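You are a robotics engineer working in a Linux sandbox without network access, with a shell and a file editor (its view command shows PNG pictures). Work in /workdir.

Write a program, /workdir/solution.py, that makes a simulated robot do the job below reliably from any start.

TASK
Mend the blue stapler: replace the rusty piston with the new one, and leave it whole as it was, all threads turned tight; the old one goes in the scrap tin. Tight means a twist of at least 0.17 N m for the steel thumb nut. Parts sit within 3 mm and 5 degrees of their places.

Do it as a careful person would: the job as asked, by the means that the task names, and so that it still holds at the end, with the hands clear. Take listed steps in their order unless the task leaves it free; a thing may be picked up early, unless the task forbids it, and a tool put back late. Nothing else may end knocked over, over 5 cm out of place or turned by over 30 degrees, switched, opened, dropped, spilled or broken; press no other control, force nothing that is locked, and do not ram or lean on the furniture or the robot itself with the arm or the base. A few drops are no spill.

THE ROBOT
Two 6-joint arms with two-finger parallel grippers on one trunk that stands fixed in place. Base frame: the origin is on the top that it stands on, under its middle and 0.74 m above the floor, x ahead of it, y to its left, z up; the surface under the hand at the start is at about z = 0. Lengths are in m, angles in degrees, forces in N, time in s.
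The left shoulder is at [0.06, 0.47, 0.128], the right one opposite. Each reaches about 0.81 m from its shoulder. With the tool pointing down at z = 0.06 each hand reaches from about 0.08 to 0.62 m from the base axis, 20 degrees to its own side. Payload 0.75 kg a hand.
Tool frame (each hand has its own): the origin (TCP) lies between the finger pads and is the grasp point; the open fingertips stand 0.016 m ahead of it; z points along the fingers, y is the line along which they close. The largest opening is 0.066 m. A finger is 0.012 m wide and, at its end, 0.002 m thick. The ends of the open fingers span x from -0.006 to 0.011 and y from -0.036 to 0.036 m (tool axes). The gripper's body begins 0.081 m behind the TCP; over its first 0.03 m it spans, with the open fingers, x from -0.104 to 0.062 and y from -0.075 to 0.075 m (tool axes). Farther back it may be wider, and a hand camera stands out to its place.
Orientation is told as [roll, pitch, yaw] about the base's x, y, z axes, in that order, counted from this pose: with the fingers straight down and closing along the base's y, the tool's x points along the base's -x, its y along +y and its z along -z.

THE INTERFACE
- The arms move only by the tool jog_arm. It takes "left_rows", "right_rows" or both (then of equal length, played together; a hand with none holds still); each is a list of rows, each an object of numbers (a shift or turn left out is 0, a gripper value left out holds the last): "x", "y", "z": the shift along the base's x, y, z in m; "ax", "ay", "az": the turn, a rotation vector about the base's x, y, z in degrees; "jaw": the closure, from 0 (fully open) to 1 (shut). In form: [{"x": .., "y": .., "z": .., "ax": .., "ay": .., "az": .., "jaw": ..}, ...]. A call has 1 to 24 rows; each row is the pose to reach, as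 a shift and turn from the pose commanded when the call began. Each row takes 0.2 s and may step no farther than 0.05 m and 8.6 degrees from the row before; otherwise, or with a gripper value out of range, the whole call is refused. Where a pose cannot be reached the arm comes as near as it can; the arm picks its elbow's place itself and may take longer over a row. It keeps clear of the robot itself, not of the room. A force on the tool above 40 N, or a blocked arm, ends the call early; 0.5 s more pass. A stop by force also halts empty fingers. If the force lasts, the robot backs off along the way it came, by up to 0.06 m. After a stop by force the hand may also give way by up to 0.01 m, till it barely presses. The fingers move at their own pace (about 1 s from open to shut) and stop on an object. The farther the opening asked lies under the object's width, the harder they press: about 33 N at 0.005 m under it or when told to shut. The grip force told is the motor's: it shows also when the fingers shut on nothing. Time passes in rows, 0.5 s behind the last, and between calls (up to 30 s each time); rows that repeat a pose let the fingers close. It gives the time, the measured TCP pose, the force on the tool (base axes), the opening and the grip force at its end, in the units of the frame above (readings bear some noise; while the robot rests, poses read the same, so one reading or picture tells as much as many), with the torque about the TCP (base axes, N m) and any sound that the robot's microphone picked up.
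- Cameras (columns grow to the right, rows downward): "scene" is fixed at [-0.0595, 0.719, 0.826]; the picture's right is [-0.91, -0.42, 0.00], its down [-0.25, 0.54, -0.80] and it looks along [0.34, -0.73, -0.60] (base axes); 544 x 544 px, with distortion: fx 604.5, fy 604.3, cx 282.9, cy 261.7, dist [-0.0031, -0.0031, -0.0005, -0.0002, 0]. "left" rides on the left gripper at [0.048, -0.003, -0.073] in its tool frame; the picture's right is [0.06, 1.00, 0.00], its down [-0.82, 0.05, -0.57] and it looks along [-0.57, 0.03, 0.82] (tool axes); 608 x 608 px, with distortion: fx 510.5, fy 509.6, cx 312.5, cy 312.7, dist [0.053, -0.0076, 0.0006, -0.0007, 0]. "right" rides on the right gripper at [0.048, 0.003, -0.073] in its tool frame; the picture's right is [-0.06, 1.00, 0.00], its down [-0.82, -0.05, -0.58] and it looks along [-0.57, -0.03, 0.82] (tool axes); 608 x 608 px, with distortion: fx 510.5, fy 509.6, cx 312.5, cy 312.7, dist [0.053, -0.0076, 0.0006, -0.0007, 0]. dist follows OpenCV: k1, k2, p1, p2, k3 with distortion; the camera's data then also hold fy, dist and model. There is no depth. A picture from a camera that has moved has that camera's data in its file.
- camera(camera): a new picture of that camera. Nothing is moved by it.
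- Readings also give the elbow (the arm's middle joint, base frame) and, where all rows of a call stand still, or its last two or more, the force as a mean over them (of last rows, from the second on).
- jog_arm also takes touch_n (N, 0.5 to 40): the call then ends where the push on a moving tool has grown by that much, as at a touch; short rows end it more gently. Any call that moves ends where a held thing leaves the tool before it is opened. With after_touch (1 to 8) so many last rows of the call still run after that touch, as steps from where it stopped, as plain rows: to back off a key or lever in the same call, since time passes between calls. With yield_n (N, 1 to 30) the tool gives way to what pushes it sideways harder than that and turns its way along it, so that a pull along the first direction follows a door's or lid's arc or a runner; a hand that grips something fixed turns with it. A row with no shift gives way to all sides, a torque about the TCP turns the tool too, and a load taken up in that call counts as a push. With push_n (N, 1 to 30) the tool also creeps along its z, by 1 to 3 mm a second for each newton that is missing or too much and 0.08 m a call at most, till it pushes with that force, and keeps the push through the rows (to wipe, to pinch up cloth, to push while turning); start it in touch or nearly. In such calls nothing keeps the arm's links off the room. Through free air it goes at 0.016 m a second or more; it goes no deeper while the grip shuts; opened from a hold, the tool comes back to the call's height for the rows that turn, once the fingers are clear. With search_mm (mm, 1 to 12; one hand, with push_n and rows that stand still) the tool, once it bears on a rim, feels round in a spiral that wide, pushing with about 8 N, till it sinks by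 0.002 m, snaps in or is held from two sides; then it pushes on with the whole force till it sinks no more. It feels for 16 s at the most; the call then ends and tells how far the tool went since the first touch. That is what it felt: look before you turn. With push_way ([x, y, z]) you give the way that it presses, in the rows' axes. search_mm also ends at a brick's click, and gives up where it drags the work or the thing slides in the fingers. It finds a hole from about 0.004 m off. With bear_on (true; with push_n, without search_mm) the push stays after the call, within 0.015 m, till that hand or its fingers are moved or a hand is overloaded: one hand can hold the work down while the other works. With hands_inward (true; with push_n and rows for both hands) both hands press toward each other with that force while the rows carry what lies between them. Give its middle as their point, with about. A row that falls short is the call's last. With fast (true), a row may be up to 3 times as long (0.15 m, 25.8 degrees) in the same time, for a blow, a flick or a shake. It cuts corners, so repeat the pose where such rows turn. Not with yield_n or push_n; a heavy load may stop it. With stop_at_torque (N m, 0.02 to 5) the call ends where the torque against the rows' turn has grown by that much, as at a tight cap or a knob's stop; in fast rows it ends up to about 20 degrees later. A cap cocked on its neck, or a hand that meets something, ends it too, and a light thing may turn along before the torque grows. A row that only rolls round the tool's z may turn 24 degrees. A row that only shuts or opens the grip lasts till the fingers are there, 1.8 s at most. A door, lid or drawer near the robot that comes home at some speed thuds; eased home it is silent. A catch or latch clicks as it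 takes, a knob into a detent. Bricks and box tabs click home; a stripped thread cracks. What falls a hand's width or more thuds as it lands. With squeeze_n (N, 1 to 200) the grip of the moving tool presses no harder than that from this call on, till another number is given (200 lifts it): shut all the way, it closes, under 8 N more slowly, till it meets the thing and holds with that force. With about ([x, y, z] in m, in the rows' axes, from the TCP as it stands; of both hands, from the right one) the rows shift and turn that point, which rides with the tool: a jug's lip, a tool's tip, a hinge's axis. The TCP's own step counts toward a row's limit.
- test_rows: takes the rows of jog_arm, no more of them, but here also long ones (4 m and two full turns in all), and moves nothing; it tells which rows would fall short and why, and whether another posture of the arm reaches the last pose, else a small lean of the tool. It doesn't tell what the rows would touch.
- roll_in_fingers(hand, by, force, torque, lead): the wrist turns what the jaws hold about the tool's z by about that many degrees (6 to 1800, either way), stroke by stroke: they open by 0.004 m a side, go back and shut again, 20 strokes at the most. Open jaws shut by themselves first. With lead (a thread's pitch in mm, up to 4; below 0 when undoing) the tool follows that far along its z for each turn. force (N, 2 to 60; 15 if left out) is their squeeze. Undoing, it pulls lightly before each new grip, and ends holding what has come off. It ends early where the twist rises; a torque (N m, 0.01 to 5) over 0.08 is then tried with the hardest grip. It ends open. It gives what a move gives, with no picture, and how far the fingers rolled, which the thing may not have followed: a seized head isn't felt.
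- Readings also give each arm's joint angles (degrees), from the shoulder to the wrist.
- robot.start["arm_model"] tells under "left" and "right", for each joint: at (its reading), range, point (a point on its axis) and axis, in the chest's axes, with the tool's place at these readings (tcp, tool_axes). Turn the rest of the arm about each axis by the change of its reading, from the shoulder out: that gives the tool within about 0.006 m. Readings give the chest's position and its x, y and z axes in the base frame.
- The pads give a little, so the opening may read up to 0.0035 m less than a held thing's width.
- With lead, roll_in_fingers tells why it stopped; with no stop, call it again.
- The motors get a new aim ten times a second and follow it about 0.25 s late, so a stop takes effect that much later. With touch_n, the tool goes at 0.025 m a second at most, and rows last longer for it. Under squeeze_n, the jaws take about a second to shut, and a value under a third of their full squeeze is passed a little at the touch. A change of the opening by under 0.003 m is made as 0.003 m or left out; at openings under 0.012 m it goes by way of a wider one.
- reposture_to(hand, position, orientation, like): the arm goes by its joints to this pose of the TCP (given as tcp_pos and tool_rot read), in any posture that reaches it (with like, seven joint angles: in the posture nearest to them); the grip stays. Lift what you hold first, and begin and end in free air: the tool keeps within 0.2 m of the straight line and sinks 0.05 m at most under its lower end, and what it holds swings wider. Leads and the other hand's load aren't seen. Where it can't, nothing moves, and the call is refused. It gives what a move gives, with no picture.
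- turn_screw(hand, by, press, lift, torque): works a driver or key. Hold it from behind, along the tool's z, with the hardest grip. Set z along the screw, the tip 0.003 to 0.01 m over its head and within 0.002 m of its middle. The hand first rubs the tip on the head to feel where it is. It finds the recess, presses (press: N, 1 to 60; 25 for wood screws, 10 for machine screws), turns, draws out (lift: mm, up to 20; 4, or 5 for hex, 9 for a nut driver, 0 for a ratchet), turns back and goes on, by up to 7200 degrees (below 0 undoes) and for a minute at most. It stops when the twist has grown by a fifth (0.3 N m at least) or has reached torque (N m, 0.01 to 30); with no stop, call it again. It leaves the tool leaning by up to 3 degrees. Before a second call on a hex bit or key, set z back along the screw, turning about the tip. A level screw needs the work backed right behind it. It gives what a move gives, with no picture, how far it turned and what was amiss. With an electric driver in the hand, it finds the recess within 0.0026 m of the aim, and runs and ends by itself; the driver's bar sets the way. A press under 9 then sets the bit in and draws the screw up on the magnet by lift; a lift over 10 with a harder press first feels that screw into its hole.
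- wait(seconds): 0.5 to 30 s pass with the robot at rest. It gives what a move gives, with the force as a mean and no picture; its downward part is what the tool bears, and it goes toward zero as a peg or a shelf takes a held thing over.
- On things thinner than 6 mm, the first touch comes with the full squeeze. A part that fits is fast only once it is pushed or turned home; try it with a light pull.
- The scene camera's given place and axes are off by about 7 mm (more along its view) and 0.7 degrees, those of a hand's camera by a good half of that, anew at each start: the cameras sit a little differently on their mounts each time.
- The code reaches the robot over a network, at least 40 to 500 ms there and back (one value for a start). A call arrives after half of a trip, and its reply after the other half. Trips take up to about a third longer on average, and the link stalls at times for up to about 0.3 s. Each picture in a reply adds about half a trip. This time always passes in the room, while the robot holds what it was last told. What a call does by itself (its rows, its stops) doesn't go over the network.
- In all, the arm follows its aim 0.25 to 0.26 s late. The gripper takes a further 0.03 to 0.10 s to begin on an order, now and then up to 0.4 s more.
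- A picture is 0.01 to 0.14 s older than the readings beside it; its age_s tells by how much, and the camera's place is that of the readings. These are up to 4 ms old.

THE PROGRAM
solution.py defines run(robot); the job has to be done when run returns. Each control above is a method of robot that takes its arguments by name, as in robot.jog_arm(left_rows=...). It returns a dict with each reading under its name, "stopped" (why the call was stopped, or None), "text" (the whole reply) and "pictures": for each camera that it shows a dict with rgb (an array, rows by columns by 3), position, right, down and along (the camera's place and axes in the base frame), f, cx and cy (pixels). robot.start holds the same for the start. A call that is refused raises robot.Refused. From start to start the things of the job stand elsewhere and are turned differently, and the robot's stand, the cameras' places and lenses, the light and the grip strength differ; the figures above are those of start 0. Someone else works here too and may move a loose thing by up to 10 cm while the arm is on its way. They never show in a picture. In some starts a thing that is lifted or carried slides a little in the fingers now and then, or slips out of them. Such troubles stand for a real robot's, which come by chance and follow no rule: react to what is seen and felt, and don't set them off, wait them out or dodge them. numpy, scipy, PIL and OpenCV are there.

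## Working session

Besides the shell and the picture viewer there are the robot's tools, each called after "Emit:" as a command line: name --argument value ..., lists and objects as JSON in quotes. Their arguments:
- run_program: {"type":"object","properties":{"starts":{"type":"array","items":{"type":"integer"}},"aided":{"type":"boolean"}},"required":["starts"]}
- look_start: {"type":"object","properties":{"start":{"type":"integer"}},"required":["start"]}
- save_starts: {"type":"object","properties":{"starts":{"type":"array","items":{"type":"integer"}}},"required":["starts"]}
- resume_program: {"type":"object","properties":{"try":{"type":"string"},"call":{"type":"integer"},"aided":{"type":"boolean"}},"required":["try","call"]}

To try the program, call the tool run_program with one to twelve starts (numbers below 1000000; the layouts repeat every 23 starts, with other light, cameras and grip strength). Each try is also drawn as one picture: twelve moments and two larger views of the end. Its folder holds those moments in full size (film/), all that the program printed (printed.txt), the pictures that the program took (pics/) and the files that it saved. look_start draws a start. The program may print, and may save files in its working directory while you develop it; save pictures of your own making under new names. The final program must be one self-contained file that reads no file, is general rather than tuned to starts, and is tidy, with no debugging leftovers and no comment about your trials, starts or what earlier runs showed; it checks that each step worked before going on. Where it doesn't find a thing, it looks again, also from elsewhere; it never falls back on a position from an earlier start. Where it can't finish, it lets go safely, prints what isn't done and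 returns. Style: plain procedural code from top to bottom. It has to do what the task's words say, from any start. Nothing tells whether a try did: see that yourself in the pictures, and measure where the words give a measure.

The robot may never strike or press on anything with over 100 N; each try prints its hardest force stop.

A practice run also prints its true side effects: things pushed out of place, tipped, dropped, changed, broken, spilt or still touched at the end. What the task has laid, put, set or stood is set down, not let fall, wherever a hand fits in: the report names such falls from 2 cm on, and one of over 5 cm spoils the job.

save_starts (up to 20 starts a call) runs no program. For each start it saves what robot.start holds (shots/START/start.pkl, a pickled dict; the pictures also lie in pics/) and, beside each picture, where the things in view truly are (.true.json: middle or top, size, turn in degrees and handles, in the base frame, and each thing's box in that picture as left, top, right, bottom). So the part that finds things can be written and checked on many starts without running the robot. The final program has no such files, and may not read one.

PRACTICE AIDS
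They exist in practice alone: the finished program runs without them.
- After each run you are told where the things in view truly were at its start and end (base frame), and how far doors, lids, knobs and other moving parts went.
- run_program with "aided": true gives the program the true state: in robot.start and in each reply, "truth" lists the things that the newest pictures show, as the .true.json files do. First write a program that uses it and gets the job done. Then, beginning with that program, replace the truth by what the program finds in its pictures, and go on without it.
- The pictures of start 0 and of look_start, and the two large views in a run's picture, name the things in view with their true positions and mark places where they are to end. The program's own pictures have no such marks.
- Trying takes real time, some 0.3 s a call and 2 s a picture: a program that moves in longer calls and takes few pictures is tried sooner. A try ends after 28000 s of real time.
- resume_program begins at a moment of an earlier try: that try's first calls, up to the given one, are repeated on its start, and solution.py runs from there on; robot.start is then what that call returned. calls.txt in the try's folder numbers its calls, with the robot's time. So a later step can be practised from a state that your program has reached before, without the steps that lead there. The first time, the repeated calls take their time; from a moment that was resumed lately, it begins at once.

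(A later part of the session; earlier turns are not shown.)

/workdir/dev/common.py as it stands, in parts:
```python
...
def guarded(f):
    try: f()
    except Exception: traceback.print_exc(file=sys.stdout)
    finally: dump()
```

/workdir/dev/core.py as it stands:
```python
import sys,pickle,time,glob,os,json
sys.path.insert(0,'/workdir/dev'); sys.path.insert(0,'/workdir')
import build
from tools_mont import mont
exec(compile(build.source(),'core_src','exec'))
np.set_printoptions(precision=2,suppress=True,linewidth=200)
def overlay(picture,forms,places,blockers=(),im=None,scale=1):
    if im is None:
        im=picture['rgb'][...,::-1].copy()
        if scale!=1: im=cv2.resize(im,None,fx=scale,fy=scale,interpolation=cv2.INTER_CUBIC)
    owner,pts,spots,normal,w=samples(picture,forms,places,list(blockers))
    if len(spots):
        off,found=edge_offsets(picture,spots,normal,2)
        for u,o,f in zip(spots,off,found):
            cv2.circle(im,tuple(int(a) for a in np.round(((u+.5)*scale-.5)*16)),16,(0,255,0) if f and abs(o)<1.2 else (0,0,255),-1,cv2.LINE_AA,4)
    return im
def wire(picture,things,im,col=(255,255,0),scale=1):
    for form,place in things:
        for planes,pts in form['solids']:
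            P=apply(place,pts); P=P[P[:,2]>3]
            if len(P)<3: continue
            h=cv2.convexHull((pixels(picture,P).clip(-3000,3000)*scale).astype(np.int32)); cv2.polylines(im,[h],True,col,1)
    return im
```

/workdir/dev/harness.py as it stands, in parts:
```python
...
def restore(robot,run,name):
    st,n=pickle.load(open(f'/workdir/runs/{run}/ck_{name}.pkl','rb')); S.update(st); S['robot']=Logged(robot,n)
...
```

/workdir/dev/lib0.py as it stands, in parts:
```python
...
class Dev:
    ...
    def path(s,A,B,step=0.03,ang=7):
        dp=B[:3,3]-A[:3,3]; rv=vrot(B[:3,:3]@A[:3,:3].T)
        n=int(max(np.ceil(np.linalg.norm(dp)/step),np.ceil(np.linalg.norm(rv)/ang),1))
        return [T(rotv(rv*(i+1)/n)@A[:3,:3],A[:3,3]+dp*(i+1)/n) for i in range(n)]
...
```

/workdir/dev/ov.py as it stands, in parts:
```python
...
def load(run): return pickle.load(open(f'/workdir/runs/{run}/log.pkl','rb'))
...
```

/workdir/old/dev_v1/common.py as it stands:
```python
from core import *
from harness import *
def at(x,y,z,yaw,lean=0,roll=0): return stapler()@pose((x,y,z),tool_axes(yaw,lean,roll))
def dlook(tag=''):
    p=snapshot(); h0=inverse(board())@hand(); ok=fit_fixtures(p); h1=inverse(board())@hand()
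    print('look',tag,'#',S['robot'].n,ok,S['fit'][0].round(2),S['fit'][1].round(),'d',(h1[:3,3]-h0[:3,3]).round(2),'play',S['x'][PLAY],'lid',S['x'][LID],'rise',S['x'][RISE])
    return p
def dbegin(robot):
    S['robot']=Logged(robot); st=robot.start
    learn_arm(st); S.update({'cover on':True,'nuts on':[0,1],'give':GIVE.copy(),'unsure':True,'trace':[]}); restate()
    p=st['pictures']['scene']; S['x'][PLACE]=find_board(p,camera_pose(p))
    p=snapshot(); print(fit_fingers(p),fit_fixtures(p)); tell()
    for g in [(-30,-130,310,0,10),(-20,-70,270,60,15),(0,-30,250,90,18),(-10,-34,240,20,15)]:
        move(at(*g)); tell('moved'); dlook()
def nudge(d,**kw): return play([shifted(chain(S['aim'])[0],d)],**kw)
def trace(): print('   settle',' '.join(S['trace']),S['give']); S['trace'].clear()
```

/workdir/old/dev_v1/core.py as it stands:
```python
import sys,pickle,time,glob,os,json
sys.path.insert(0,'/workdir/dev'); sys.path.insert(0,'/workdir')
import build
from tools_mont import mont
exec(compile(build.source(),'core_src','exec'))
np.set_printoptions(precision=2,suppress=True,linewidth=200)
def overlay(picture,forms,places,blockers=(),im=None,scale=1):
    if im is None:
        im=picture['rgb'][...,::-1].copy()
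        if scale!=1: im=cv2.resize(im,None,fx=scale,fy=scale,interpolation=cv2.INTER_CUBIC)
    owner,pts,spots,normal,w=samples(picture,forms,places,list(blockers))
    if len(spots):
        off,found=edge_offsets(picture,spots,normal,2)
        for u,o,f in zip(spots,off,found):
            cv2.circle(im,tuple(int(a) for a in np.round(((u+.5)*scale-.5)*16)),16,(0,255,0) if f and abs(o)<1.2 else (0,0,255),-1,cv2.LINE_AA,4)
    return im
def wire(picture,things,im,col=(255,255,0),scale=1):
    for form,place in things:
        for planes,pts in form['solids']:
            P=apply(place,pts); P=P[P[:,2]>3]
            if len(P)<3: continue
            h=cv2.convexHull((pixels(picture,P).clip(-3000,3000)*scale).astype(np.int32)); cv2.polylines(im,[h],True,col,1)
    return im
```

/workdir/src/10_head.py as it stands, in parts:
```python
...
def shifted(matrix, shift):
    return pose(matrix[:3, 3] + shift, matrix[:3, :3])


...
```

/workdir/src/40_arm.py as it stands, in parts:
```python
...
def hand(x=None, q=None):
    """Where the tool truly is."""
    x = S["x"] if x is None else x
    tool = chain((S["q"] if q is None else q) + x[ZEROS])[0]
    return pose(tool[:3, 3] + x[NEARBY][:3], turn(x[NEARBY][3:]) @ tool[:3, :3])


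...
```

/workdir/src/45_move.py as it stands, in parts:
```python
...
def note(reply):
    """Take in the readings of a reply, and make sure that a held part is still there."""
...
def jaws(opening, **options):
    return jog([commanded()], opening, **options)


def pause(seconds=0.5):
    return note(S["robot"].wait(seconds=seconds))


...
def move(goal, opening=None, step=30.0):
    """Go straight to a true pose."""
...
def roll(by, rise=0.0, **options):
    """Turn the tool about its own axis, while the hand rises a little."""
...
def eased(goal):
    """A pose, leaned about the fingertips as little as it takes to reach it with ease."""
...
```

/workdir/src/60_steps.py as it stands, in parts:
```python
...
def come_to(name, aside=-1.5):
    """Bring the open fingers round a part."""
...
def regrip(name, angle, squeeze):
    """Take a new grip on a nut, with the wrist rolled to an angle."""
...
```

```bash
cd /workdir; cut -c1-210 runs/022_start0/printed.txt | grep -v ' fit ' | head -170
```

```text
#363 t466  > put_in new piston
#367 t470   held new piston [(array([-0.6, -0.2,  0.2, -0.7, -3.2, -0.1]), np.float64(0.93), 49)] foot [  1.1   8.9 166. ] tilt [-0.6 -5.8] yaw 0.1 w 10.4 F [-4.8, -7.4, -4.8]
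    T new piston [0.319, -0.026, 0.208] -102.0 6 [0.031, 0.031, 0.084]
#370 t474   held new piston [(array([ 0. , -0. , -0.1, -0. , -0. , -0. ]), np.float64(0.97), 49)] foot [ -0.2   0.3 138.4] tilt [0.2 0.1] yaw 0.0 w 10.4 F [-3.7, -6.9, -3.2]
    T new piston [0.319, -0.03, 0.18] -102.0 0 [0.031, 0.031, 0.084]
#370 t474   settled in 0 err [-0.2  0.3  2.4] give [ 0.  -1.3 -0.3  0.   0.   0. ]
#370 t474   > sink 
#371 t475    moved foot [  0.2   0.6 119. ] tilt [0.3 0.3] yaw 0.2 w 10.4 F [4.7, 8.8, 3.5]
#372 t477    moved foot [ -0.   -0.4 100. ] tilt [0.3 0.5] yaw 0.2 w 10.4 F [4.9, 8.7, 1.2]
#373 t478    moved foot [ 0.6  0.1 90.3] tilt [-0.3 -0.3] yaw 0.1 w 10.4 F [5.5, 7.4, 5.6]
#373 t478   < sink  True foot [ 0.6  0.1 90.3] tilt [-0.3 -0.3] yaw 0.1 w 10.4 F [5.5, 7.4, 5.6]
#373 t478   > release new piston
#375 t481   < release new piston  tips [ -1.   -1.4 183.8] lean [ 0.9 -2.9] w 24.4 F [-4.4, -7.1, -3.0]
#377 t482  < put_in new piston  tips [ -0.8  -1.4 183.5] lean [ 0.9 -2.9] w 24.4 F [-3.3, -6.4, -2.4]
CHECKPOINT s5 377
#377 t482  ===== put_on valve
#377 t482  > come_to valve
#382 t489   lying valve True [-0.3 -0.   0.  -0.1] [0.99] [78.] [ 204.7 -205.    12. ]
#385 t492   lying valve True [ 0.1  0.2  0.  -0.3] [0.85] [95.] [ 204.8 -204.8   12. ]
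#385 t492   settled in 0 err [-0.1  0.7  1.2] give [ 0.  -1.3 -0.3  0.   0.   0. ]
#385 t492  < come_to valve  tips [-120.  -169.7   22.7] lean [0.2 0.3] w 50.4 F [0.2, 0.8, 2.3]
#385 t492  > lift valve
#386 t494   shut valve 20  tips [-120.1 -169.8   22.5] lean [0.2 0.3] w 37.2 F [-0.2, 0.5, 2.8]
#387 t496   moved foot [-119.8 -171.7   23.4] tilt [-0.1 -0.2] yaw -0.3 w 37.2 F [-0.8, 0.9, -3.6]
#389 t497   held valve [(array([-0.5,  0.1,  0.6, -0.2, -0.1,  0. ]), np.float64(0.88), 88)] foot [-119.6 -170.8   23.1] tilt [ 0.  -0.4] yaw -0.3 w 37.2 F [-0.1, -0.3, -2.9]
    T head valve [0.2, -0.202, 0.034] -90.0 0 [0.038, 0.038, 0.019]
#389 t497  < lift valve True foot [-119.6 -170.8   23.1] tilt [ 0.  -0.4] yaw -0.3 w 37.2 F [-0.1, -0.3, -2.9]
#389 t497  > put_in valve
#394 t504   held valve [(array([ 0.2, -0. , -0.4, -0.3,  0.4, -0. ]), np.float64(0.9), 88)] foot [  0.9  -0.5 185.2] tilt [0.5 0.8] yaw -0.1 w 37.2 F [5.0, 7.4, 2.6]
    T head valve [0.32, -0.031, 0.195] -90.0 0 [0.038, 0.038, 0.019]
#397 t507   held valve [(array([ 0. ,  0. ,  0. , -0.2, -0. ,  0. ]), np.float64(0.87), 88)] foot [  0.8  -0.5 176.2] tilt [0.6 0.8] yaw -0.1 w 37.2 F [5.3, 8.0, 2.2]
    T head valve [0.32, -0.031, 0.186] -90.0 0 [0.038, 0.038, 0.019]
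#397 t507   settled in 0 err [ 0.3 -0.4 -1.8] give [ 0.  -1.3 -0.3  0.   0.   0. ]
#397 t507   > sink 
#398 t509    moved foot [  0.9  -0.7 157.9] tilt [0.3 0.2] yaw -0.2 w 37.2 F [4.7, 7.3, 1.8]
#399 t511    moved foot [  0.   -0.7 150. ] tilt [-0.2 -0.7] yaw -0.0 w 37.2 F [4.5, 6.2, 6.4]
#399 t511   < sink  True foot [  0.   -0.7 150. ] tilt [-0.2 -0.7] yaw -0.0 w 37.2 F [4.5, 6.2, 6.4]
#399 t511   > release valve
#401 t513   < release valve  tips [ -0.6   0.  185.2] lean [1. 1.] w 50.2 F [-3.7, -7.2, -2.1]
#403 t514  < put_in valve  tips [ -0.5   0.3 185.3] lean [1. 1.] w 50.2 F [-4.3, -5.1, -2.9]
CHECKPOINT s6 403
#403 t514  ===== put_on cover
#403 t514  > come_to cover
#408 t521   lying cover True [-0.3  0.2  0.3  0.2] [1.] [94.] [206.2 -11.8  12. ]
#411 t524   lying cover True [-0.1  0.1 -0.1  0.1] [1.] [107.] [206.1 -11.7  12. ]
#412 t526   settled in 1 err [-0.1  0.5  1. ] give [-0.  -1.2 -0.3 -0.   0.  -0. ]
#412 t526  < come_to cover  tips [-119.1   23.3   21. ] lean [0.  0.2] w 66.0 F [1.1, 0.3, 0.3]
#412 t526  > lift cover
#413 t527   shut cover 25  tips [-119.2   21.6   19.5] lean [-0.2 -0.3] w 51.7 F [-0.6, -2.6, 2.3]
#414 t529   moved foot [-120.3   19.2   15.2] tilt [0.3 0.8] yaw -0.1 w 51.7 F [0.8, 0.1, -4.1]
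#416 t530   held cover [(array([ 0.2,  0.1,  0.5,  0. , -0.3,  0.3]), np.float64(1.0), 94)] foot [-119.8   19.3   15.3] tilt [0.2 0.5] yaw -0.4 w 51.7 F [-0.2, 0.8, -4.5]
    T stapler head cover [0.199, -0.012, 0.027] -90.0 1 [0.09, 0.052, 0.024]
#416 t530  < lift cover True foot [-119.8   19.3   15.3] tilt [0.2 0.5] yaw -0.4 w 51.7 F [-0.2, 0.8, -4.5]
#416 t530  > put_in cover
#420 t535   held cover [(array([-0., -0.,  0.,  0., -0., -0.]), np.float64(1.0), 94)] foot [  1.2  -0.7 206.5] tilt [0.1 0.3] yaw 0.1 w 51.7 F [-4.3, -7.7, -5.9]
    T stapler head cover [0.32, -0.031, 0.218] -90.0 1 [0.09, 0.052, 0.024]
#423 t538   held cover [(array([ 0. ,  0. , -0. ,  0. , -0.3,  0. ]), np.float64(1.0), 94)] foot [  1.8   0.1 194. ] tilt [0.4 0.6] yaw 0.1 w 51.7 F [2.9, 5.2, -0.1]
    T stapler head cover [0.32, -0.03, 0.206] -90.0 1 [0.09, 0.052, 0.024]
#427 t542   settled in 4 err [0.  0.5 1.3] give [ 0.  -2.  -0.5 -0.   0.2 -0. ]
#427 t542   > sink 
#428 t544    moved foot [  0.4   0.1 184.2] tilt [0.  0.2] yaw -0.3 w 51.7 F [5.3, 8.3, 0.9]
#429 t545    moved foot [ -0.2  -0.3 168.2] tilt [0.1 0.3] yaw -0.2 w 51.7 F [4.8, 8.7, 0.1]
#430 t547    moved foot [ -0.1   0.1 157.4] tilt [-0.1 -0.1] yaw -0.2 w 51.7 F [4.8, 6.6, 1.5]
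#430 t547   < sink  True foot [ -0.1   0.1 157.4] tilt [-0.1 -0.1] yaw -0.2 w 51.7 F [4.8, 6.6, 1.5]
#430 t547   > release cover
#432 t549   < release cover  tips [ -1.6  -1.2 197.5] lean [0.4 0.1] w 65.8 F [-3.7, -7.5, -2.7]
#434 t550  < put_in cover  tips [ -1.4  -0.8 197. ] lean [0.3 0.1] w 65.8 F [-3.3, -6.3, -3.1]
CHECKPOINT s7 434
#434 t550  ===== put_on far nut
#434 t550  > come_to far nut
#439 t557   lying far nut True [-0.5  0.1 -0.   0. ] [1.] [45.] [206.3 -99.9  12. ]
#442 t560   lying far nut True [-0.1  0.1 -0.   0.1] [1.] [54.] [206.3 -99.8  12. ]
#445 t564   settled in 3 err [0.4 0.2 1.2] give [ 0.1 -1.  -0.5 -0.1  0.2  0.1]
#445 t564  < come_to far nut  tips [-118.2  -65.1   17.8] lean [0.  5.2] w 34.1 F [0.0, -1.6, 0.4]
#445 t564  > lift far nut
#446 t566   shut far nut 20  tips [-118.1  -65.7   18.1] lean [0. 5.] w 23.9 F [-0.2, -1.7, -0.9]
#447 t567   moved foot [-118.7  -67.1   20.7] tilt [0.1 0.2] yaw -0.3 w 23.9 F [1.2, 0.8, -2.9]
#449 t568   held far nut [(array([ 0.4, -0.5, -0.7,  0. , -0.1, -0. ]), np.float64(1.0), 55)] foot [-118.   -67.1   21.9] tilt [0.1 0. ] yaw -0.2 w 23.9 F [0.6, -1.1, -3.9]
    T steel thumb nut [0.201, -0.098, 0.029] 103.0 0 [0.025, 0.025, 0.014]
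    T steel thumb nut [0.2, -0.149, 0.019] 80.0 0 [0.025, 0.025, 0.014]
#449 t568  < lift far nut True foot [-118.   -67.1   21.9] tilt [0.1 0. ] yaw -0.2 w 23.9 F [0.6, -1.1, -3.9]
#449 t568  > put_in far nut
#453 t574   held far nut [(array([ 0.2, -0. , -0.4,  0. , -0.1, -0. ]), np.float64(1.0), 55)] foot [ -0.9  34.9 204.8] tilt [-0.9 -1.6] yaw -29.4 w 23.9 F [-5.4, -7.6, -3.7]
    T steel thumb nut [0.317, 0.004, 0.212] 74.0 2 [0.025, 0.025, 0.014]
    T steel thumb nut [0.2, -0.149, 0.019] 80.0 0 [0.025, 0.025, 0.014]
#456 t577   held far nut [(array([-0. ,  0. ,  0. ,  0. ,  0.2, -0. ]), np.float64(1.0), 55)] foot [ -0.9  34.1 197. ] tilt [0.2 0.4] yaw -29.4 w 23.9 F [-4.2, -8.2, -4.4]
    T steel thumb nut [0.317, 0.004, 0.204] 74.0 0 [0.025, 0.025, 0.014]
    T steel thumb nut [0.2, -0.149, 0.019] 80.0 0 [0.025, 0.025, 0.014]
#464 t585   settled in 8 err [ 0.1 -0.6 -0.7] give [ 0.  -1.4 -0.9 -0.1  0.4 -0. ]
#464 t585   > sink 
#465 t586    moved foot [  0.2  34.  187. ] tilt [-0.4 -0.6] yaw -29.2 w 23.9 F [6.1, 9.9, 5.8]
#465 t586   < sink  True foot [  0.2  34.  187. ] tilt [-0.4 -0.6] yaw -29.2 w 23.9 F [6.1, 9.9, 5.8]
#465 t586   > release far nut
#467 t588   < release far nut  tips [ -0.4  33.  219.9] lean [2.9 5. ] w 33.8 F [-4.4, -5.9, -3.9]
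#469 t590  < put_in far nut  tips [ -0.3  32.9 219.7] lean [2.9 5. ] w 33.8 F [-4.3, -6.5, -3.1]
#469 t590  > screw_on far nut
#469 t590   > come_to far nut 0
#475 t595    settled in 0 err [-0.1  0.1 -1.1] give [ 0.  -1.4 -0.9 -0.1  0.4 -0. ]
#475 t595   < come_to far nut 0  tips [ -0.1  34.1 190.7] lean [2.2 3.7] w 33.8 F [3.8, 8.6, 3.5]
#478 t599   settled in 0 err [ 0.3 -0.6 -0.3] give [ 0.  -1.4 -0.9 -0.1  0.4 -0. ]
#479 t601   shut far nut 17  tips [ -0.6  33.2 192.9] lean [2.1 3.8] w 23.9 F [-1.3, -2.2, 0.1]
#480 t604   roll 330 q6 164.4 lead 0.68 twist 0.01 tips [  0.3  33.4 190.3] lean [2.3 3.6] w 23.9 F [-0.6, 0.1, 0.8]
#486 t613   settled in 2 err [ 0.2 -1.   0.6] give [ 0.1 -1.2 -0.8 -0.   0.2 -0. ]
#487 t614   shut far nut 17  tips [ -0.5  33.7 190.5] lean [1.9 3.3] w 23.9 F [-3.6, -6.5, -8.0]
#488 t618   roll 330 q6 164.4 lead 0.70 twist 0.04 tips [  0.2  33.5 188.9] lean [2.2 3.4] w 23.9 F [3.4, 6.6, 9.7]
#493 t626   settled in 1 err [ 0.   0.2 -1. ] give [ 0.  -1.6 -0.7 -0.   0.1 -0. ]
#494 t627   shut far nut 17  tips [  0.1  34.2 188.8] lean [1.7 2.9] w 24.2 F [1.4, 0.4, 8.7]
#495 t631   roll 330 q6 164.0 lead 0.86 twist 0.04 tips [  0.2  33.9 187.3] lean [2.  2.9] w 23.9 F [1.3, 1.9, 1.4]
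#502 t640   settled in 3 err [-0.6 -1.  -0.1] give [-0.  -1.5 -0.8  0.   0.1 -0. ]
#503 t642   shut far nut 17  tips [ -0.3  33.8 184.1] lean [1.7 3.3] w 23.9 F [-1.3, -1.3, -7.0]
#504 t645   roll 330 q6 164.3 lead 0.80 twist 0.03 tips [  0.1  33.8 183.1] lean [1.7 3.1] w 23.9 F [-1.6, -0.9, -5.7]
#512 t656   settled in 4 err [0.4 0.9 0.9] give [ 0.  -1.2 -0.8  0.   0.2 -0. ]
#513 t658   shut far nut 17  tips [  0.8  34.5 188.5] lean [2.4 3.9] w 24.2 F [-4.5, -8.3, -5.9]
#514 t661   roll 330 q6 164.6 lead 0.62 twist 0.05 tips [  0.5  34.4 187.9] lean [2.4 3.9] w 23.9 F [0.2, -0.8, 2.1]
#518 t667   settled in 0 err [0.4 0.5 0.8] give [ 0.  -1.2 -0.8  0.   0.2 -0. ]
#519 t669   shut far nut 17  tips [  0.7  35.1 185.8] lean [2.4 3.9] w 24.2 F [-0.9, -2.1, 0.1]
#520 t673   roll 330 q6 164.9 lead 0.49 twist 0.03 tips [  0.4  34.9 184.9] lean [2.3 3.7] w 23.9 F [-2.2, -5.2, -0.2]
#527 t682   settled in 3 err [0.2 1.  1.1] give [-0.  -1.3 -0.9  0.   0.2  0. ]
#528 t683   shut far nut 17  tips [  0.3  34.3 188.1] lean [2.5 4.2] w 23.9 F [-2.4, -4.7, 0.3]
   ! 529 jog_arm 685.9 ['stopped in row 11 (right hand): the torque grew by the amount asked; the commanded pose is now the measured one']
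#529 t686   roll 330 q6 31.4 lead 0.00 twist -0.01 tips [  0.9  34.3 187.5] lean [2.5 4.2] w 24.2 F [1.3, 1.7, 0.1]
#529 t686   > tighten far nut
#536 t693    settled in 2 err [-0.4  0.5  0.4] give [-0.  -1.4 -1.  -0.   0.2  0. ]
#537 t694    shut far nut 200  tips [ -0.1  34.2 186.2] lean [2.2 4.1] w 23.9 F [0.0, -3.1, -0.4]
#538 t695    roll 3 q6 -17.0 lead 0.37 twist 0.07 tips [ -0.1  34.2 186.3] lean [2.2 4. ] w 23.9 F [-3.4, -7.7, -2.0]
#539 t695    roll 3 q6 -14.2 lead 0.57 twist 0.14 tips [ -0.1  34.2 186.3] lean [2.1 3.9] w 23.9 F [-3.6, -7.2, -1.5]
#540 t696    roll 3 q6 -11.7 lead 1.06 twist 0.17 tips [ -0.1  34.2 186.3] lean [2.2 3.9] w 23.9 F [-0.8, -2.9, 0.0]
#541 t697    roll 3 q6 -8.6 lead 0.96 twist 0.19 tips [  0.   34.4 186.3] lean [2.2 3.9] w 23.9 F [0.1, -1.9, 0.5]
#542 t698    roll 3 q6 -5.7 lead 1.09 twist 0.14 tips [  0.1  34.4 186.4] lean [2.1 3.9] w 23.7 F [-0.3, -0.7, 0.1]
#543 t699    roll 3 q6 -2.4 lead 0.70 twist 0.21 tips [  0.3  34.9 186.3] lean [2.3 4.2] w 23.7 F [2.2, 4.9, 7.0]
#544 t700   < tighten far nut False tips [  0.9  35.2 184.2] lean [2.3 4.2] w 33.5 F [3.2, 5.5, 2.2]
#548 t704  < screw_on far nut  tips [  1.3  36.3 209.4] lean [2.9 5.3] w 33.5 F [1.7, 2.8, 1.7]
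CHECKPOINT s8 548
#548 t704  ===== put_on near nut
#548 t704  > come_to near nut
#553 t711   lying near nut True [-0.5 -0.3 -0.   0. ] [1.] [47.] [ 205.9 -151.3   12. ]
#556 t714   lying near nut True [-0.   0.2  0.  -0. ] [1.] [57.] [ 205.9 -151.1   12. ]
#560 t718   settled in 4 err [0.1 0.7 0.3] give [-0.  -1.2 -0.6  0.   0.2 -0. ]
#560 t718  < come_to near nut  tips [-119.2 -115.7   16.8] lean [-0.2 -0.2] w 33.5 F [1.2, 2.4, -0.4]
#560 t718  > lift near nut
#561 t720   shut near nut 20  tips [-118.8 -117.    16.9] lean [-0.1 -0.4] w 23.9 F [-1.1, -3.1, 0.9]
#562 t722   moved foot [-118.9 -117.6   22.9] tilt [-0.1  0. ] yaw -0.3 w 23.9 F [1.0, 0.4, -4.0]
#564 t723   held near nut [(array([ 1.2, -0.5, -0. , -0.1, -0. , -0. ]), np.float64(1.0), 56)] foot [-118.  -118.3   23.5] tilt [-0.  -0.1] yaw -0.2 w 23.9 F [-0.2, 0.5, -3.8]
    T steel thumb nut [0.318, 0.003, 0.188] 70.0 0 [0.025, 0.025, 0.014]
    T steel thumb nut [0.202, -0.15, 0.031] 80.0 1 [0.025, 0.025, 0.014]
#564 t723  < lift near nut True foot [-118.  -118.3   23.5] tilt [-0.  -0.1] yaw -0.2 w 23.9 F [-0.2, 0.5, -3.8]
#564 t723  > put_in near nut
#569 t729   held near nut [(array([ 0.1, -0. , -0.2, -0.1, -0.1, -0. ]), np.float64(1.0), 56)] foot [  0.8 -35.6 207.4] tilt [0.2 0.1] yaw -33.2 w 23.9 F [4.5, 6.5, 2.0]
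    T steel thumb nut [0.318, 0.003, 0.188] 70.0 0 [0.025, 0.025, 0.014]
    T steel thumb nut [0.319, -0.066, 0.214] 46.0 1 [0.025, 0.025, 0.014]
#572 t732   held near nut [(array([ 0. ,  0. , -0. , -0.1,  0.1, -0. ]), np.float64(1.0), 56)] foot [  0.7 -34.8 198.4] tilt [0.4 0.3] yaw -33.1 w 23.9 F [4.2, 6.1, 2.4]
    T steel thumb nut [0.318, 0.003, 0.188] 70.0 0 [0.025, 0.025, 0.014]
    T steel thumb nut [0.319, -0.065, 0.205] 46.0 1 [0.025, 0.025, 0.014]
#573 t733   settled in 1 err [ 0.5 -0.2 -0.4] give [-0.  -1.2 -0.6  0.1  0.2 -0. ]
#573 t733   > sink 
#574 t734    moved foot [  0.4 -34.1 187.1] tilt [-0.5 -0.6] yaw -33.2 w 23.9 F [5.2, 6.3, 6.0]
#574 t734   < sink  True foot [  0.4 -34.1 187.1] tilt [-0.5 -0.6] yaw -33.2 w 23.9 F [5.2, 6.3, 6.0]
#574 t734   > release near nut
#576 t737   < release near nut  tips [  0.1 -34.3 217.2] lean [ 0.2 -0. ] w 33.8 F [-4.5, -7.2, -3.3]
#578 t738  < put_in near nut  tips [  0.3 -34.  217.3] lean [ 0.2 -0. ] w 33.8 F [-3.7, -5.9, -2.3]
#578 t738  > screw_on near nut
#578 t738   > come_to near nut 0
#585 t745    settled in 1 err [ 0.3  0.5 -1.5] give [-0.  -1.4 -0.6  0.1  0.3  0. ]
#585 t745   < come_to near nut 0  tips [  0.5 -34.  190.4] lean [-0.2 -0.1] w 33.8 F [3.6, 4.5, 1.7]
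#588 t748   settled in 0 err [ 0.6  0.2 -1.8] give [-0.  -1.4 -0.6  0.1  0.3  0. ]
#589 t750   shut near nut 17  tips [  0.  -34.4 191. ] lean [-0.2 -0.2] w 23.9 F [-1.9, -4.8, 0.1]
#590 t753   roll 330 q6 164.4 lead 0.77 twist 0.02 tips [  0.  -33.7 189.8] lean [-0.2 -0.1] w 23.9 F [1.8, 3.3, 3.8]
#594 t760   settled in 0 err [ 0.4 -0.5 -0.2] give [-0.  -1.4 -0.6  0.1  0.3  0. ]
#595 t763   shut near nut 17  tips [ -0.1 -34.3 190.9] lean [-0.2 -0.3] w 23.9 F [-0.4, 0.4, 1.2]
#596 t766   roll 330 q6 164.5 lead 0.66 twist 0.01 tips [  0.  -34.4 190.1] lean [-0.3 -0.3] w 23.9 F [0.7, 2.2, 4.4]
```

View /workdir/runs/022_start0/film.png

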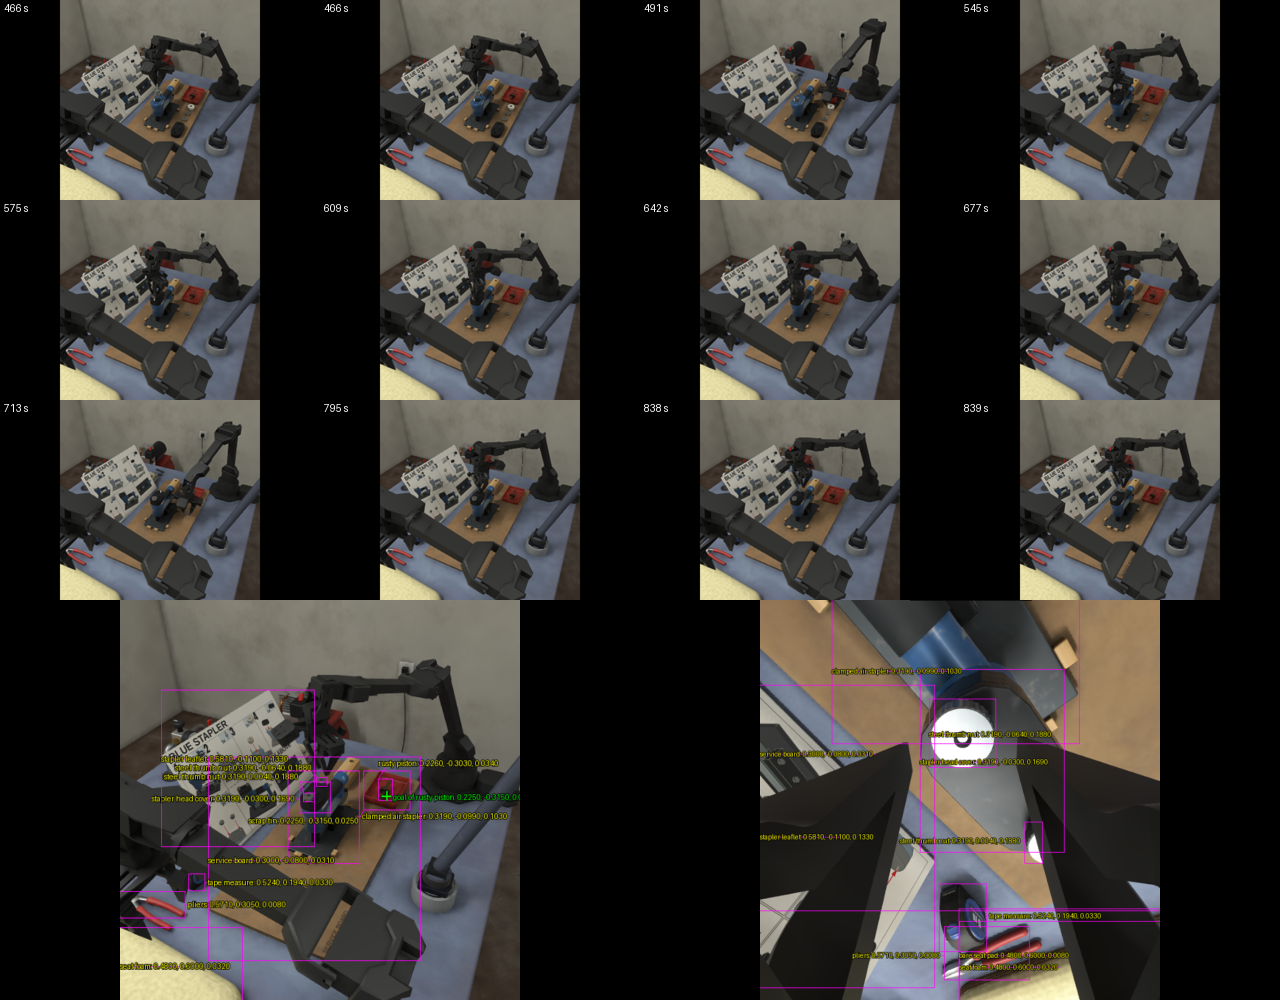

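```bash
cd /workdir; cat > dev/tr.py <<'EOF'
import sys,pickle
run=sys.argv[1]; key=sys.argv[2]; lo=int(sys.argv[3]); hi=int(sys.argv[4])
for e in pickle.load(open(f'/workdir/runs/{run}/log.pkl','rb')):
    if lo<=e['n']<=hi:
        print(e['n'],[(o['name'][:12],o.get('centre'),o.get('yaw'),o.get('tilt')) for o in e['truth'] or [] if any(k in o['name'] for k in key.split(',')) and 'centre' in o])
EOF
python3 dev/tr.py 022_start0 'new p' 363 440; python3 dev/tr.py 022_start0 'nut,clamped' 465 650; python3 - <<'EOF'
import pickle
L=pickle.load(open('/workdir/runs/022_start0/log.pkl','rb'))
print(L[-1]['truth'])
C=pickle.load(open('/workdir/runs/022_start0/calls.pkl','rb'))
for c in C:
    if 536<=c['n']<=545 or 633<=c['n']<=637: print(c['n'],c['name'],c['r'].get('right_ft_torque'),c['r'].get('right_gripper_force'),c['r'].get('right_joint angles'))
print(C[-3]['r']['text'])
EOF
```

```text
367 [('new piston', [0.319, -0.026, 0.208], -102.0, 6)]
370 [('new piston', [0.319, -0.03, 0.18], -102.0, 0)]
377 [('new piston', [0.319, -0.031, 0.132], -102.0, 0)]
382 [('new piston', [0.319, -0.031, 0.132], -102.0, 0)]
385 [('new piston', [0.319, -0.031, 0.132], -102.0, 0)]
389 [('new piston', [0.319, -0.031, 0.132], -102.0, 0)]
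394 [('new piston', [0.319, -0.031, 0.132], -102.0, 0)]
397 [('new piston', [0.319, -0.031, 0.132], -102.0, 0)]
403 [('new piston', [0.319, -0.031, 0.132], -102.0, 0)]
408 [('new piston', [0.319, -0.031, 0.132], -102.0, 0)]
411 [('new piston', [0.319, -0.031, 0.132], -102.0, 0)]
416 [('new piston', [0.319, -0.031, 0.132], -102.0, 0)]
420 [('new piston', [0.319, -0.031, 0.132], -102.0, 0)]
423 [('new piston', [0.319, -0.031, 0.132], -102.0, 0)]
434 [('new piston', [0.319, -0.031, 0.132], -102.0, 0)]
439 [('new piston', [0.319, -0.031, 0.132], -102.0, 0)]
469 [('steel thumb ', [0.318, 0.004, 0.194], 74.0, 0), ('steel thumb ', [0.2, -0.149, 0.019], 80.0, 0), ('clamped air ', [0.319, -0.099, 0.103], -90.0, 0)]
472 [('steel thumb ', [0.318, 0.004, 0.194], 74.0, 0), ('steel thumb ', [0.2, -0.149, 0.019], 80.0, 0), ('clamped air ', [0.319, -0.099, 0.103], -90.0, 0)]
475 [('steel thumb ', [0.318, 0.004, 0.194], 74.0, 0), ('steel thumb ', [0.2, -0.149, 0.019], 80.0, 0), ('clamped air ', [0.319, -0.099, 0.103], -90.0, 0)]
478 [('steel thumb ', [0.318, 0.004, 0.194], 74.0, 0), ('steel thumb ', [0.2, -0.149, 0.019], 80.0, 0), ('clamped air ', [0.319, -0.099, 0.103], -90.0, 0)]
484 [('steel thumb ', [0.318, 0.003, 0.193], 104.0, 0), ('steel thumb ', [0.2, -0.149, 0.019], 80.0, 0), ('clamped air ', [0.319, -0.1, 0.103], -90.0, 0)]
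492 [('steel thumb ', [0.318, 0.003, 0.192], 131.0, 0), ('steel thumb ', [0.2, -0.149, 0.019], 80.0, 0), ('clamped air ', [0.319, -0.1, 0.103], -90.0, 0)]
499 [('steel thumb ', [0.318, 0.003, 0.191], 155.0, 0), ('steel thumb ', [0.2, -0.149, 0.019], 80.0, 0), ('clamped air ', [0.319, -0.1, 0.103], -90.0, 0)]
508 [('steel thumb ', [0.318, 0.003, 0.19], -176.0, 0), ('steel thumb ', [0.2, -0.149, 0.019], 80.0, 0), ('clamped air ', [0.319, -0.1, 0.103], -90.0, 0)]
518 [('steel thumb ', [0.318, 0.003, 0.189], -141.0, 0), ('steel thumb ', [0.2, -0.149, 0.019], 80.0, 0), ('clamped air ', [0.319, -0.1, 0.103], -90.0, 0)]
524 [('steel thumb ', [0.318, 0.003, 0.188], -119.0, 0), ('steel thumb ', [0.2, -0.149, 0.019], 80.0, 0), ('clamped air ', [0.319, -0.1, 0.103], -90.0, 0)]
534 [('steel thumb ', [0.318, 0.003, 0.188], 81.0, 0), ('steel thumb ', [0.2, -0.149, 0.019], 80.0, 0), ('clamped air ', [0.319, -0.1, 0.103], -90.0, 0)]
548 [('steel thumb ', [0.318, 0.003, 0.188], 70.0, 0), ('steel thumb ', [0.2, -0.149, 0.019], 80.0, 0), ('clamped air ', [0.319, -0.1, 0.103], -90.0, 0)]
553 [('steel thumb ', [0.318, 0.003, 0.188], 70.0, 0), ('steel thumb ', [0.2, -0.149, 0.019], 80.0, 0), ('clamped air ', [0.319, -0.1, 0.103], -90.0, 0)]
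556 [('steel thumb ', [0.318, 0.003, 0.188], 70.0, 0), ('steel thumb ', [0.2, -0.149, 0.019], 80.0, 0), ('clamped air ', [0.319, -0.1, 0.103], -90.0, 0)]
564 [('steel thumb ', [0.318, 0.003, 0.188], 70.0, 0), ('steel thumb ', [0.202, -0.15, 0.031], 80.0, 1), ('clamped air ', [0.319, -0.1, 0.103], -90.0, 0)]
569 [('steel thumb ', [0.318, 0.003, 0.188], 70.0, 0), ('steel thumb ', [0.319, -0.066, 0.214], 46.0, 1), ('clamped air ', [0.319, -0.1, 0.103], -90.0, 0)]
572 [('steel thumb ', [0.318, 0.003, 0.188], 70.0, 0), ('steel thumb ', [0.319, -0.065, 0.205], 46.0, 1), ('clamped air ', [0.319, -0.1, 0.103], -90.0, 0)]
578 [('steel thumb ', [0.318, 0.003, 0.188], 70.0, 0), ('steel thumb ', [0.319, -0.065, 0.194], 46.0, 0), ('clamped air ', [0.319, -0.1, 0.103], -90.0, 0)]
581 [('steel thumb ', [0.318, 0.003, 0.188], 70.0, 0), ('steel thumb ', [0.319, -0.065, 0.194], 46.0, 0), ('clamped air ', [0.319, -0.1, 0.103], -90.0, 0)]
584 [('steel thumb ', [0.318, 0.003, 0.188], 70.0, 0), ('steel thumb ', [0.319, -0.065, 0.194], 46.0, 0), ('clamped air ', [0.319, -0.1, 0.103], -90.0, 0)]
588 [('steel thumb ', [0.318, 0.003, 0.188], 70.0, 0), ('steel thumb ', [0.319, -0.065, 0.194], 46.0, 0), ('clamped air ', [0.319, -0.1, 0.103], -90.0, 0)]
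594 [('steel thumb ', [0.318, 0.004, 0.188], 70.0, 0), ('steel thumb ', [0.319, -0.064, 0.193], 78.0, 0), ('clamped air ', [0.319, -0.099, 0.103], -90.0, 0)]
600 [('steel thumb ', [0.318, 0.004, 0.188], 70.0, 0), ('steel thumb ', [0.319, -0.064, 0.192], 107.0, 0), ('clamped air ', [0.319, -0.099, 0.103], -90.0, 0)]
606 [('steel thumb ', [0.318, 0.004, 0.188], 70.0, 0), ('steel thumb ', [0.319, -0.064, 0.191], 140.0, 0), ('clamped air ', [0.319, -0.099, 0.103], -90.0, 0)]
613 [('steel thumb ', [0.318, 0.004, 0.188], 70.0, 0), ('steel thumb ', [0.319, -0.064, 0.191], 171.0, 0), ('clamped air ', [0.319, -0.099, 0.103], -90.0, 0)]
619 [('steel thumb ', [0.318, 0.004, 0.188], 70.0, 0), ('steel thumb ', [0.319, -0.064, 0.19], -159.0, 0), ('clamped air ', [0.319, -0.099, 0.103], -90.0, 0)]
625 [('steel thumb ', [0.318, 0.004, 0.188], 70.0, 0), ('steel thumb ', [0.319, -0.064, 0.189], -128.0, 0), ('clamped air ', [0.319, -0.099, 0.103], -90.0, 0)]
632 [('steel thumb ', [0.319, 0.004, 0.188], 70.0, 0), ('steel thumb ', [0.319, -0.064, 0.188], -19.0, 0), ('clamped air ', [0.319, -0.099, 0.103], -90.0, 0)]
641 [('steel thumb ', [0.319, 0.004, 0.188], 70.0, 0), ('steel thumb ', [0.319, -0.064, 0.188], -22.0, 0), ('clamped air ', [0.319, -0.099, 0.103], -90.0, 0)]
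[{'name': 'new piston', 'centre': [0.319, -0.03, 0.132], 'size': [0.031, 0.031, 0.084], 'yaw': -102.0, 'tilt': 0, 'foot_top_z': [0.09, 0.174]}, {'name': 'head valve', 'centre': [0.319, -0.031, 0.16], 'size': [0.038, 0.038, 0.019], 'yaw': -90.0, 'tilt': 0, 'foot_top_z': [0.15, 0.169]}, {'name': 'stapler head cover', 'centre': [0.319, -0.03, 0.169], 'size': [0.09, 0.052, 0.024], 'yaw': -90.0, 'tilt': 0, 'foot_top_z': [0.157, 0.181]}, {'name': 'steel thumb nut', 'centre': [0.319, 0.004, 0.188], 'size': [0.025, 0.025, 0.014], 'yaw': 70.0, 'tilt': 0, 'foot_top_z': [0.181, 0.195]}, {'name': 'steel thumb nut', 'centre': [0.319, -0.064, 0.188], 'size': [0.025, 0.025, 0.014], 'yaw': -22.0, 'tilt': 0, 'foot_top_z': [0.181, 0.195]}, {'name': 'rusty piston', 'centre': [0.226, -0.303, 0.034], 'size': [0.031, 0.031, 0.084], 'yaw': 54.0, 'tilt': 108, 'foot_top_z': [0.004, 0.064]}, {'name': 'scrap tin', 'top': [0.225, -0.315, 0.016], 'size': [0.128, 0.088], 'yaw': -90.0}, {'name': 'clamped air stapler', 'centre': [0.319, -0.099, 0.103], 'size': [0.248, 0.11, 0.181], 'yaw': -90.0, 'tilt': 0, 'foot_top_z': [0.012, 0.193]}, {'name': 'service board', 'centre': [0.3, -0.08, 0.031], 'size': [0.68, 0.3, 0.062], 'yaw': -90.0, 'tilt': 0, 'foot_top_z': [0.0, 0.062]}, {'name': 'stapler leaflet', 'centre': [0.581, -0.11, 0.133], 'size': [0.42, 0.193, 0.265], 'yaw': -95.0, 'tilt': 0, 'foot_top_z': [0.0, 0.265]}, {'name': 'scrap tin', 'centre': [0.225, -0.315, 0.025], 'size': [0.14, 0.1, 0.025], 'yaw': -90.0, 'tilt': 0, 'foot_top_z': [0.012, 0.037]}, {'name': 'seat foam', 'centre': [0.48, 0.6, 0.032], 'corners': [[0.705, 0.793, 0.02], [0.284, 0.823, 0.02], [0.255, 0.406, 0.02], [0.676, 0.377, 0.02]], 'top_z': 0.057}, {'name': 'bare seat pad', 'centre': [0.48, 0.6, 0.008], 'size': [0.45, 0.455, 0.015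], 'yaw': -94.0, 'tilt': 0, 'foot_top_z': [0.0, 0.015]}, {'name': 'tape measure', 'centre': [0.524, 0.194, 0.033], 'size': [0.072, 0.032, 0.067], 'yaw': -96.0, 'tilt': 1, 'foot_top_z': [0.0, 0.067]}, {'name': 'pliers', 'centre': [0.571, 0.305, 0.008], 'size': [0.173, 0.04, 0.016], 'yaw': -2.0, 'tilt': 1, 'foot_top_z': [-0.002, 0.017], 'handles': [[0.531, 0.314, 0.007]]}]
536 jog_arm [-0.09, 0.03, 0.0] 0.1 [61.0, 37.9, 0.0, 38.1, 0.7, 99.8, -19.7]
537 jog_arm [-0.08, 0.2, 0.03] 33.2 [60.9, 37.9, 0.0, 38.2, 0.7, 99.8, -19.7]
538 jog_arm [0.09, -0.12, 0.06] 32.9 [60.9, 38.1, 0.0, 37.7, 0.7, 100.2, -17.0]
539 jog_arm [0.1, -0.11, 0.14] 32.8 [61.0, 38.3, 0.0, 37.3, 0.7, 100.5, -14.3]
540 jog_arm [-0.09, -0.12, 0.16] 33.1 [61.0, 38.4, 0.0, 37.2, 0.7, 100.5, -11.8]
541 jog_arm [-0.09, -0.08, 0.18] 32.8 [61.0, 38.3, 0.0, 37.3, 0.6, 100.4, -8.6]
542 jog_arm [-0.12, 0.01, 0.14] 33.0 [61.0, 38.4, 0.0, 37.2, 0.7, 100.5, -5.7]
543 jog_arm [-0.12, -0.09, 0.2] 33.2 [61.0, 38.1, 0.0, 37.7, 0.7, 99.9, -2.4]
544 jog_arm [-0.08, 0.04, 0.06] 0.1 [61.0, 38.1, 0.0, 38.0, 0.7, 99.6, -2.3]
545 jog_arm [0.1, -0.01, 0.01] 0.1 [61.0, 40.2, 0.0, 28.5, 0.7, 106.0, -2.3]
633 jog_arm [-0.1, 0.04, 0.0] 0.0 [57.0, 25.9, 0.0, 58.4, 0.6, 96.5, -19.7]
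634 jog_arm [-0.05, 0.13, 0.04] 32.9 [57.0, 25.8, 0.0, 58.4, 0.7, 96.5, -19.7]
635 jog_arm [0.13, -0.05, 0.24] 32.9 [57.0, 25.8, 0.0, 58.4, 0.7, 96.5, -17.9]
636 jog_arm [0.09, -0.13, 0.29] 32.6 [57.0, 25.8, 0.0, 58.4, 0.6, 96.7, -14.7]
637 jog_arm [0.02, -0.03, -0.02] 0.1 [57.0, 25.9, 0.0, 58.3, 0.8, 96.8, -14.6]
clock: 837.6
left_tcp_pos: [0.3006, 0.4707, 0.3255]
left_tool_rot: [-0.2, 0.5, -0.1]
left_force: [-1.0, 0.4, 0.2]
left_ft_torque: [0.02, 0.0, 0.0]
left_width: 0.066
left_gripper_force: 0.0
left_joint angles: [-0.3, -19.2, 0.0, 90.8, 0.2, 108.9, -0.3]
left_elbow: [0.018, 0.4701, 0.4308]
right_tcp_pos: [0.318, -0.067, 0.2323]
right_tool_rot: [0.8, 0.7, 57.6]
right_force: [-3.6, -6.3, -3.8]
right_ft_torque: [0.07, -0.1, -0.05]
right_width: 0.0338
right_gripper_force: 0.1
right_joint angles: [57.0, 26.6, 0.0, 51.4, 0.8, 102.8, -0.5]
right_elbow: [0.162, -0.3131, 0.37]
right joints allow a turn about the tool's z of: [170.0, -170.0]
chest position: [0.0001, 0.0001, 0.128]
chest axes: [[1.0, 0.0, 0.0], [0.0, 1.0, 0.0], [0.0, 0.0, 1.0]]
```

```bash
cd /workdir; cat > solution.py <<'EOF'
import sys; sys.path.insert(0,'/workdir/dev')
from common import *
def yaws():
    S['robot'].camera(camera='right'); print('      T',[(o['centre'][1],o['yaw']) for o in S['robot'].truth if 'nut' in o['name']])
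def step(d):
    roll(d); a=S['twist']; out=[]
    for k in range(2): pause(); out.append(round(float(S['twist']),2))
    print('      rest',out,'lead %.2f'%(S['aim']-S['q'])[5]); yaws()
def run(robot):
    def go():
        restore(robot,'022_start0','s9')
        n='far nut'; come_to(n,0)
        for k in range(2):
            regrip(n,-20,200); yaws()
            for i in range(5): step(3)
        regrip(n,20,200); yaws()
        for i in range(7): step(-3)
        jaws(34); yaws()
        r=robot.roll_in_fingers(hand='right',by=90,force=15,torque=0.3,lead=1); S['robot'].n+=1; note(r); print(r['text']); S['aim']=S['q']+S['give']; S['unsure']=True; yaws()
        regrip(n,-20,200); yaws()
        for i in range(3): step(3)
        jaws(34); move(eased(shifted(hand(),25*UP))); roll(-S['aim'][5])
        n='near nut'; come_to(n,0)
        regrip(n,20,200); yaws()
        for i in range(6): step(-3)
        jaws(34)
    guarded(go)
EOF
```

```text
(no output)
```

Emit:
resume_program --try "022_start0" --call 641 --aided true

```text
start 0: the program ran to its end; ended at 992 s after 172 calls; force stops 0; side effects: none; picture: runs/023_start0/film.png
truly, at the start (base frame, m): new piston middle [0.36, -0.289, 0.062], turned -90.0 degrees; stapler head cover middle [0.32, -0.03, 0.169], turned -90.0 degrees; steel thumb nut middle [0.32, 0.004, 0.188], turned -90.0 degrees; steel thumb nut middle [0.32, -0.064, 0.188], turned -90.0 degrees; scrap tin top [0.225, -0.315, 0.016], turned -90.0 degrees; scrap tin middle [0.225, -0.315, 0.025], turned -90.0 degrees; seat foam middle [0.48, 0.6, 0.032]; clamped air stapler middle [0.32, -0.099, 0.103], turned -90.0 degrees; bare seat pad middle [0.48, 0.6, 0.008], turned -94.0 degrees; service board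 middle [0.3, -0.08, 0.031], turned -90.0 degrees; pliers middle [0.571, 0.305, 0.008], turned -2.0 degrees
truly, at the end (base frame, m): stapler head cover middle [0.319, -0.029, 0.169], turned -90.0 degrees; steel thumb nut middle [0.319, 0.004, 0.188], turned 61.0 degrees; steel thumb nut middle [0.319, -0.064, 0.188], turned -4.0 degrees; rusty piston middle [0.226, -0.303, 0.034], turned 54.0 degrees; scrap tin top [0.225, -0.315, 0.016], turned -90.0 degrees; clamped air stapler middle [0.319, -0.099, 0.103], turned -90.0 degrees; service board middle [0.3, -0.08, 0.031], turned -90.0 degrees; stapler leaflet middle [0.581, -0.11, 0.133], turned -95.0 degrees; scrap tin middle [0.225, -0.315, 0.025], turned -90.0 degrees; seat foam middle [0.48, 0.6, 0.032]; tape measure middle [0.524, 0.194, 0.033], turned -96.0 degrees; bare seat pad middle [0.48, 0.6, 0.008], turned -94.0 degrees; pliers middle [0.571, 0.305, 0.008], turned -2.0 degrees
.1  34.2 187.7] lean [2.  3.6] w 23.7 F [-4.0, -7.6, -0.4]
      rest [0.19, 0.17] lead 0.76
      T [(0.004, 65.0), (-0.064, -22.0)]
#764 t950  roll 3 q6 -15.1 lead 1.45 twist 0.31 tips [ -0.1  34.2 187.7] lean [2.  3.6] w 23.7 F [1.7, 2.1, 9.0]
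      rest [0.25, 0.17] lead 0.96
      T [(0.004, 63.0), (-0.064, -22.0)]
#768 t953  roll 3 q6 -12.4 lead 1.75 twist 0.34 tips [ -0.1  34.2 187.7] lean [2.  3.6] w 23.7 F [-3.9, -7.1, -0.3]
      rest [0.25, 0.26] lead 1.07
      T [(0.004, 61.0), (-0.064, -22.0)]
#774 t959  > come_to near nut 0
#779 t964   fit board:1.00/58 stapl:1.00/35 cover:0.89/63 farn:1.00/5 near:1.00/48 OK play [-0.9 -0.   0.1] proud -0.1 -0.6 0.1 0.2 0.1
#782 t967   fit board:1.00/57 stapl:1.00/20 cover:0.95/58 farn:1.00/4 near:1.00/56 OK play [-0.9  0.   0.1] proud -0.1 -0.6 0.1 0.2 0.1
#783 t969   settled in 1 err [-0.2  0.6 -1. ] give [ 0.1 -1.6 -0.2 -0.1 -0.1  0. ]
#783 t969  < come_to near nut 0  tips [ -0.3 -33.6 184.5] lean [-0.2 -0. ] w 33.5 F [3.2, 6.2, 1.3]
#786 t971  fit board:1.00/41 stapl:0.94/16 cover:0.96/70 near:1.00/56 OK play [-1.  0. -0.] proud -0.1 -0.6 0.1 0.2 0.0
#786 t971  settled in 0 err [0.  0.7 0.1] give [ 0.1 -1.6 -0.2 -0.1 -0.1  0. ]
#787 t972  shut near nut 200  tips [  0.1 -34.1 185.9] lean [0.1 0.2] w 23.4 F [-2.0, -1.8, 1.0]
      T [(0.004, 61.0), (-0.064, -22.0)]
#789 t974  roll -3 q6 17.9 lead -1.04 twist -0.23 tips [  0.1 -34.  185.9] lean [0.1 0.1] w 23.4 F [-0.9, -1.5, 0.0]
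      rest [-0.15, -0.12] lead -0.64
      T [(0.004, 61.0), (-0.064, -20.0)]
#793 t977  roll -3 q6 14.8 lead -0.92 twist -0.19 tips [  0.  -34.  185.9] lean [0.  0.2] w 23.4 F [-1.4, -1.1, -0.2]
      rest [-0.15, -0.11] lead -0.52
      T [(0.004, 61.0), (-0.064, -17.0)]
#797 t980  roll -3 q6 11.7 lead -0.83 twist -0.18 tips [  0.  -34.  185.9] lean [0.  0.1] w 23.4 F [-1.9, -3.3, -1.1]
      rest [-0.1, -0.09] lead -0.53
      T [(0.004, 61.0), (-0.064, -14.0)]
#801 t983  roll -3 q6 8.4 lead -0.55 twist -0.11 tips [ -0.1 -33.9 185.9] lean [0.  0.1] w 23.4 F [-2.1, -3.5, -0.9]
      rest [-0.05, -0.09] lead -0.35
      T [(0.004, 61.0), (-0.064, -11.0)]
#805 t986  roll -3 q6 5.4 lead -0.46 twist -0.04 tips [ -0.1 -33.9 185.9] lean [0. 0.] w 23.4 F [-1.6, -3.2, -1.2]
      rest [-0.03, -0.04] lead -0.26
      T [(0.004, 61.0), (-0.064, -8.0)]
#809 t989  roll -3 q6 2.2 lead -0.27 twist -0.00 tips [ -0.  -33.9 185.9] lean [0.2 0.1] w 23.4 F [1.1, 1.6, 6.9]
      rest [-0.02, -0.02] lead 0.03
      T [(0.004, 61.0), (-0.064, -4.0)]
```

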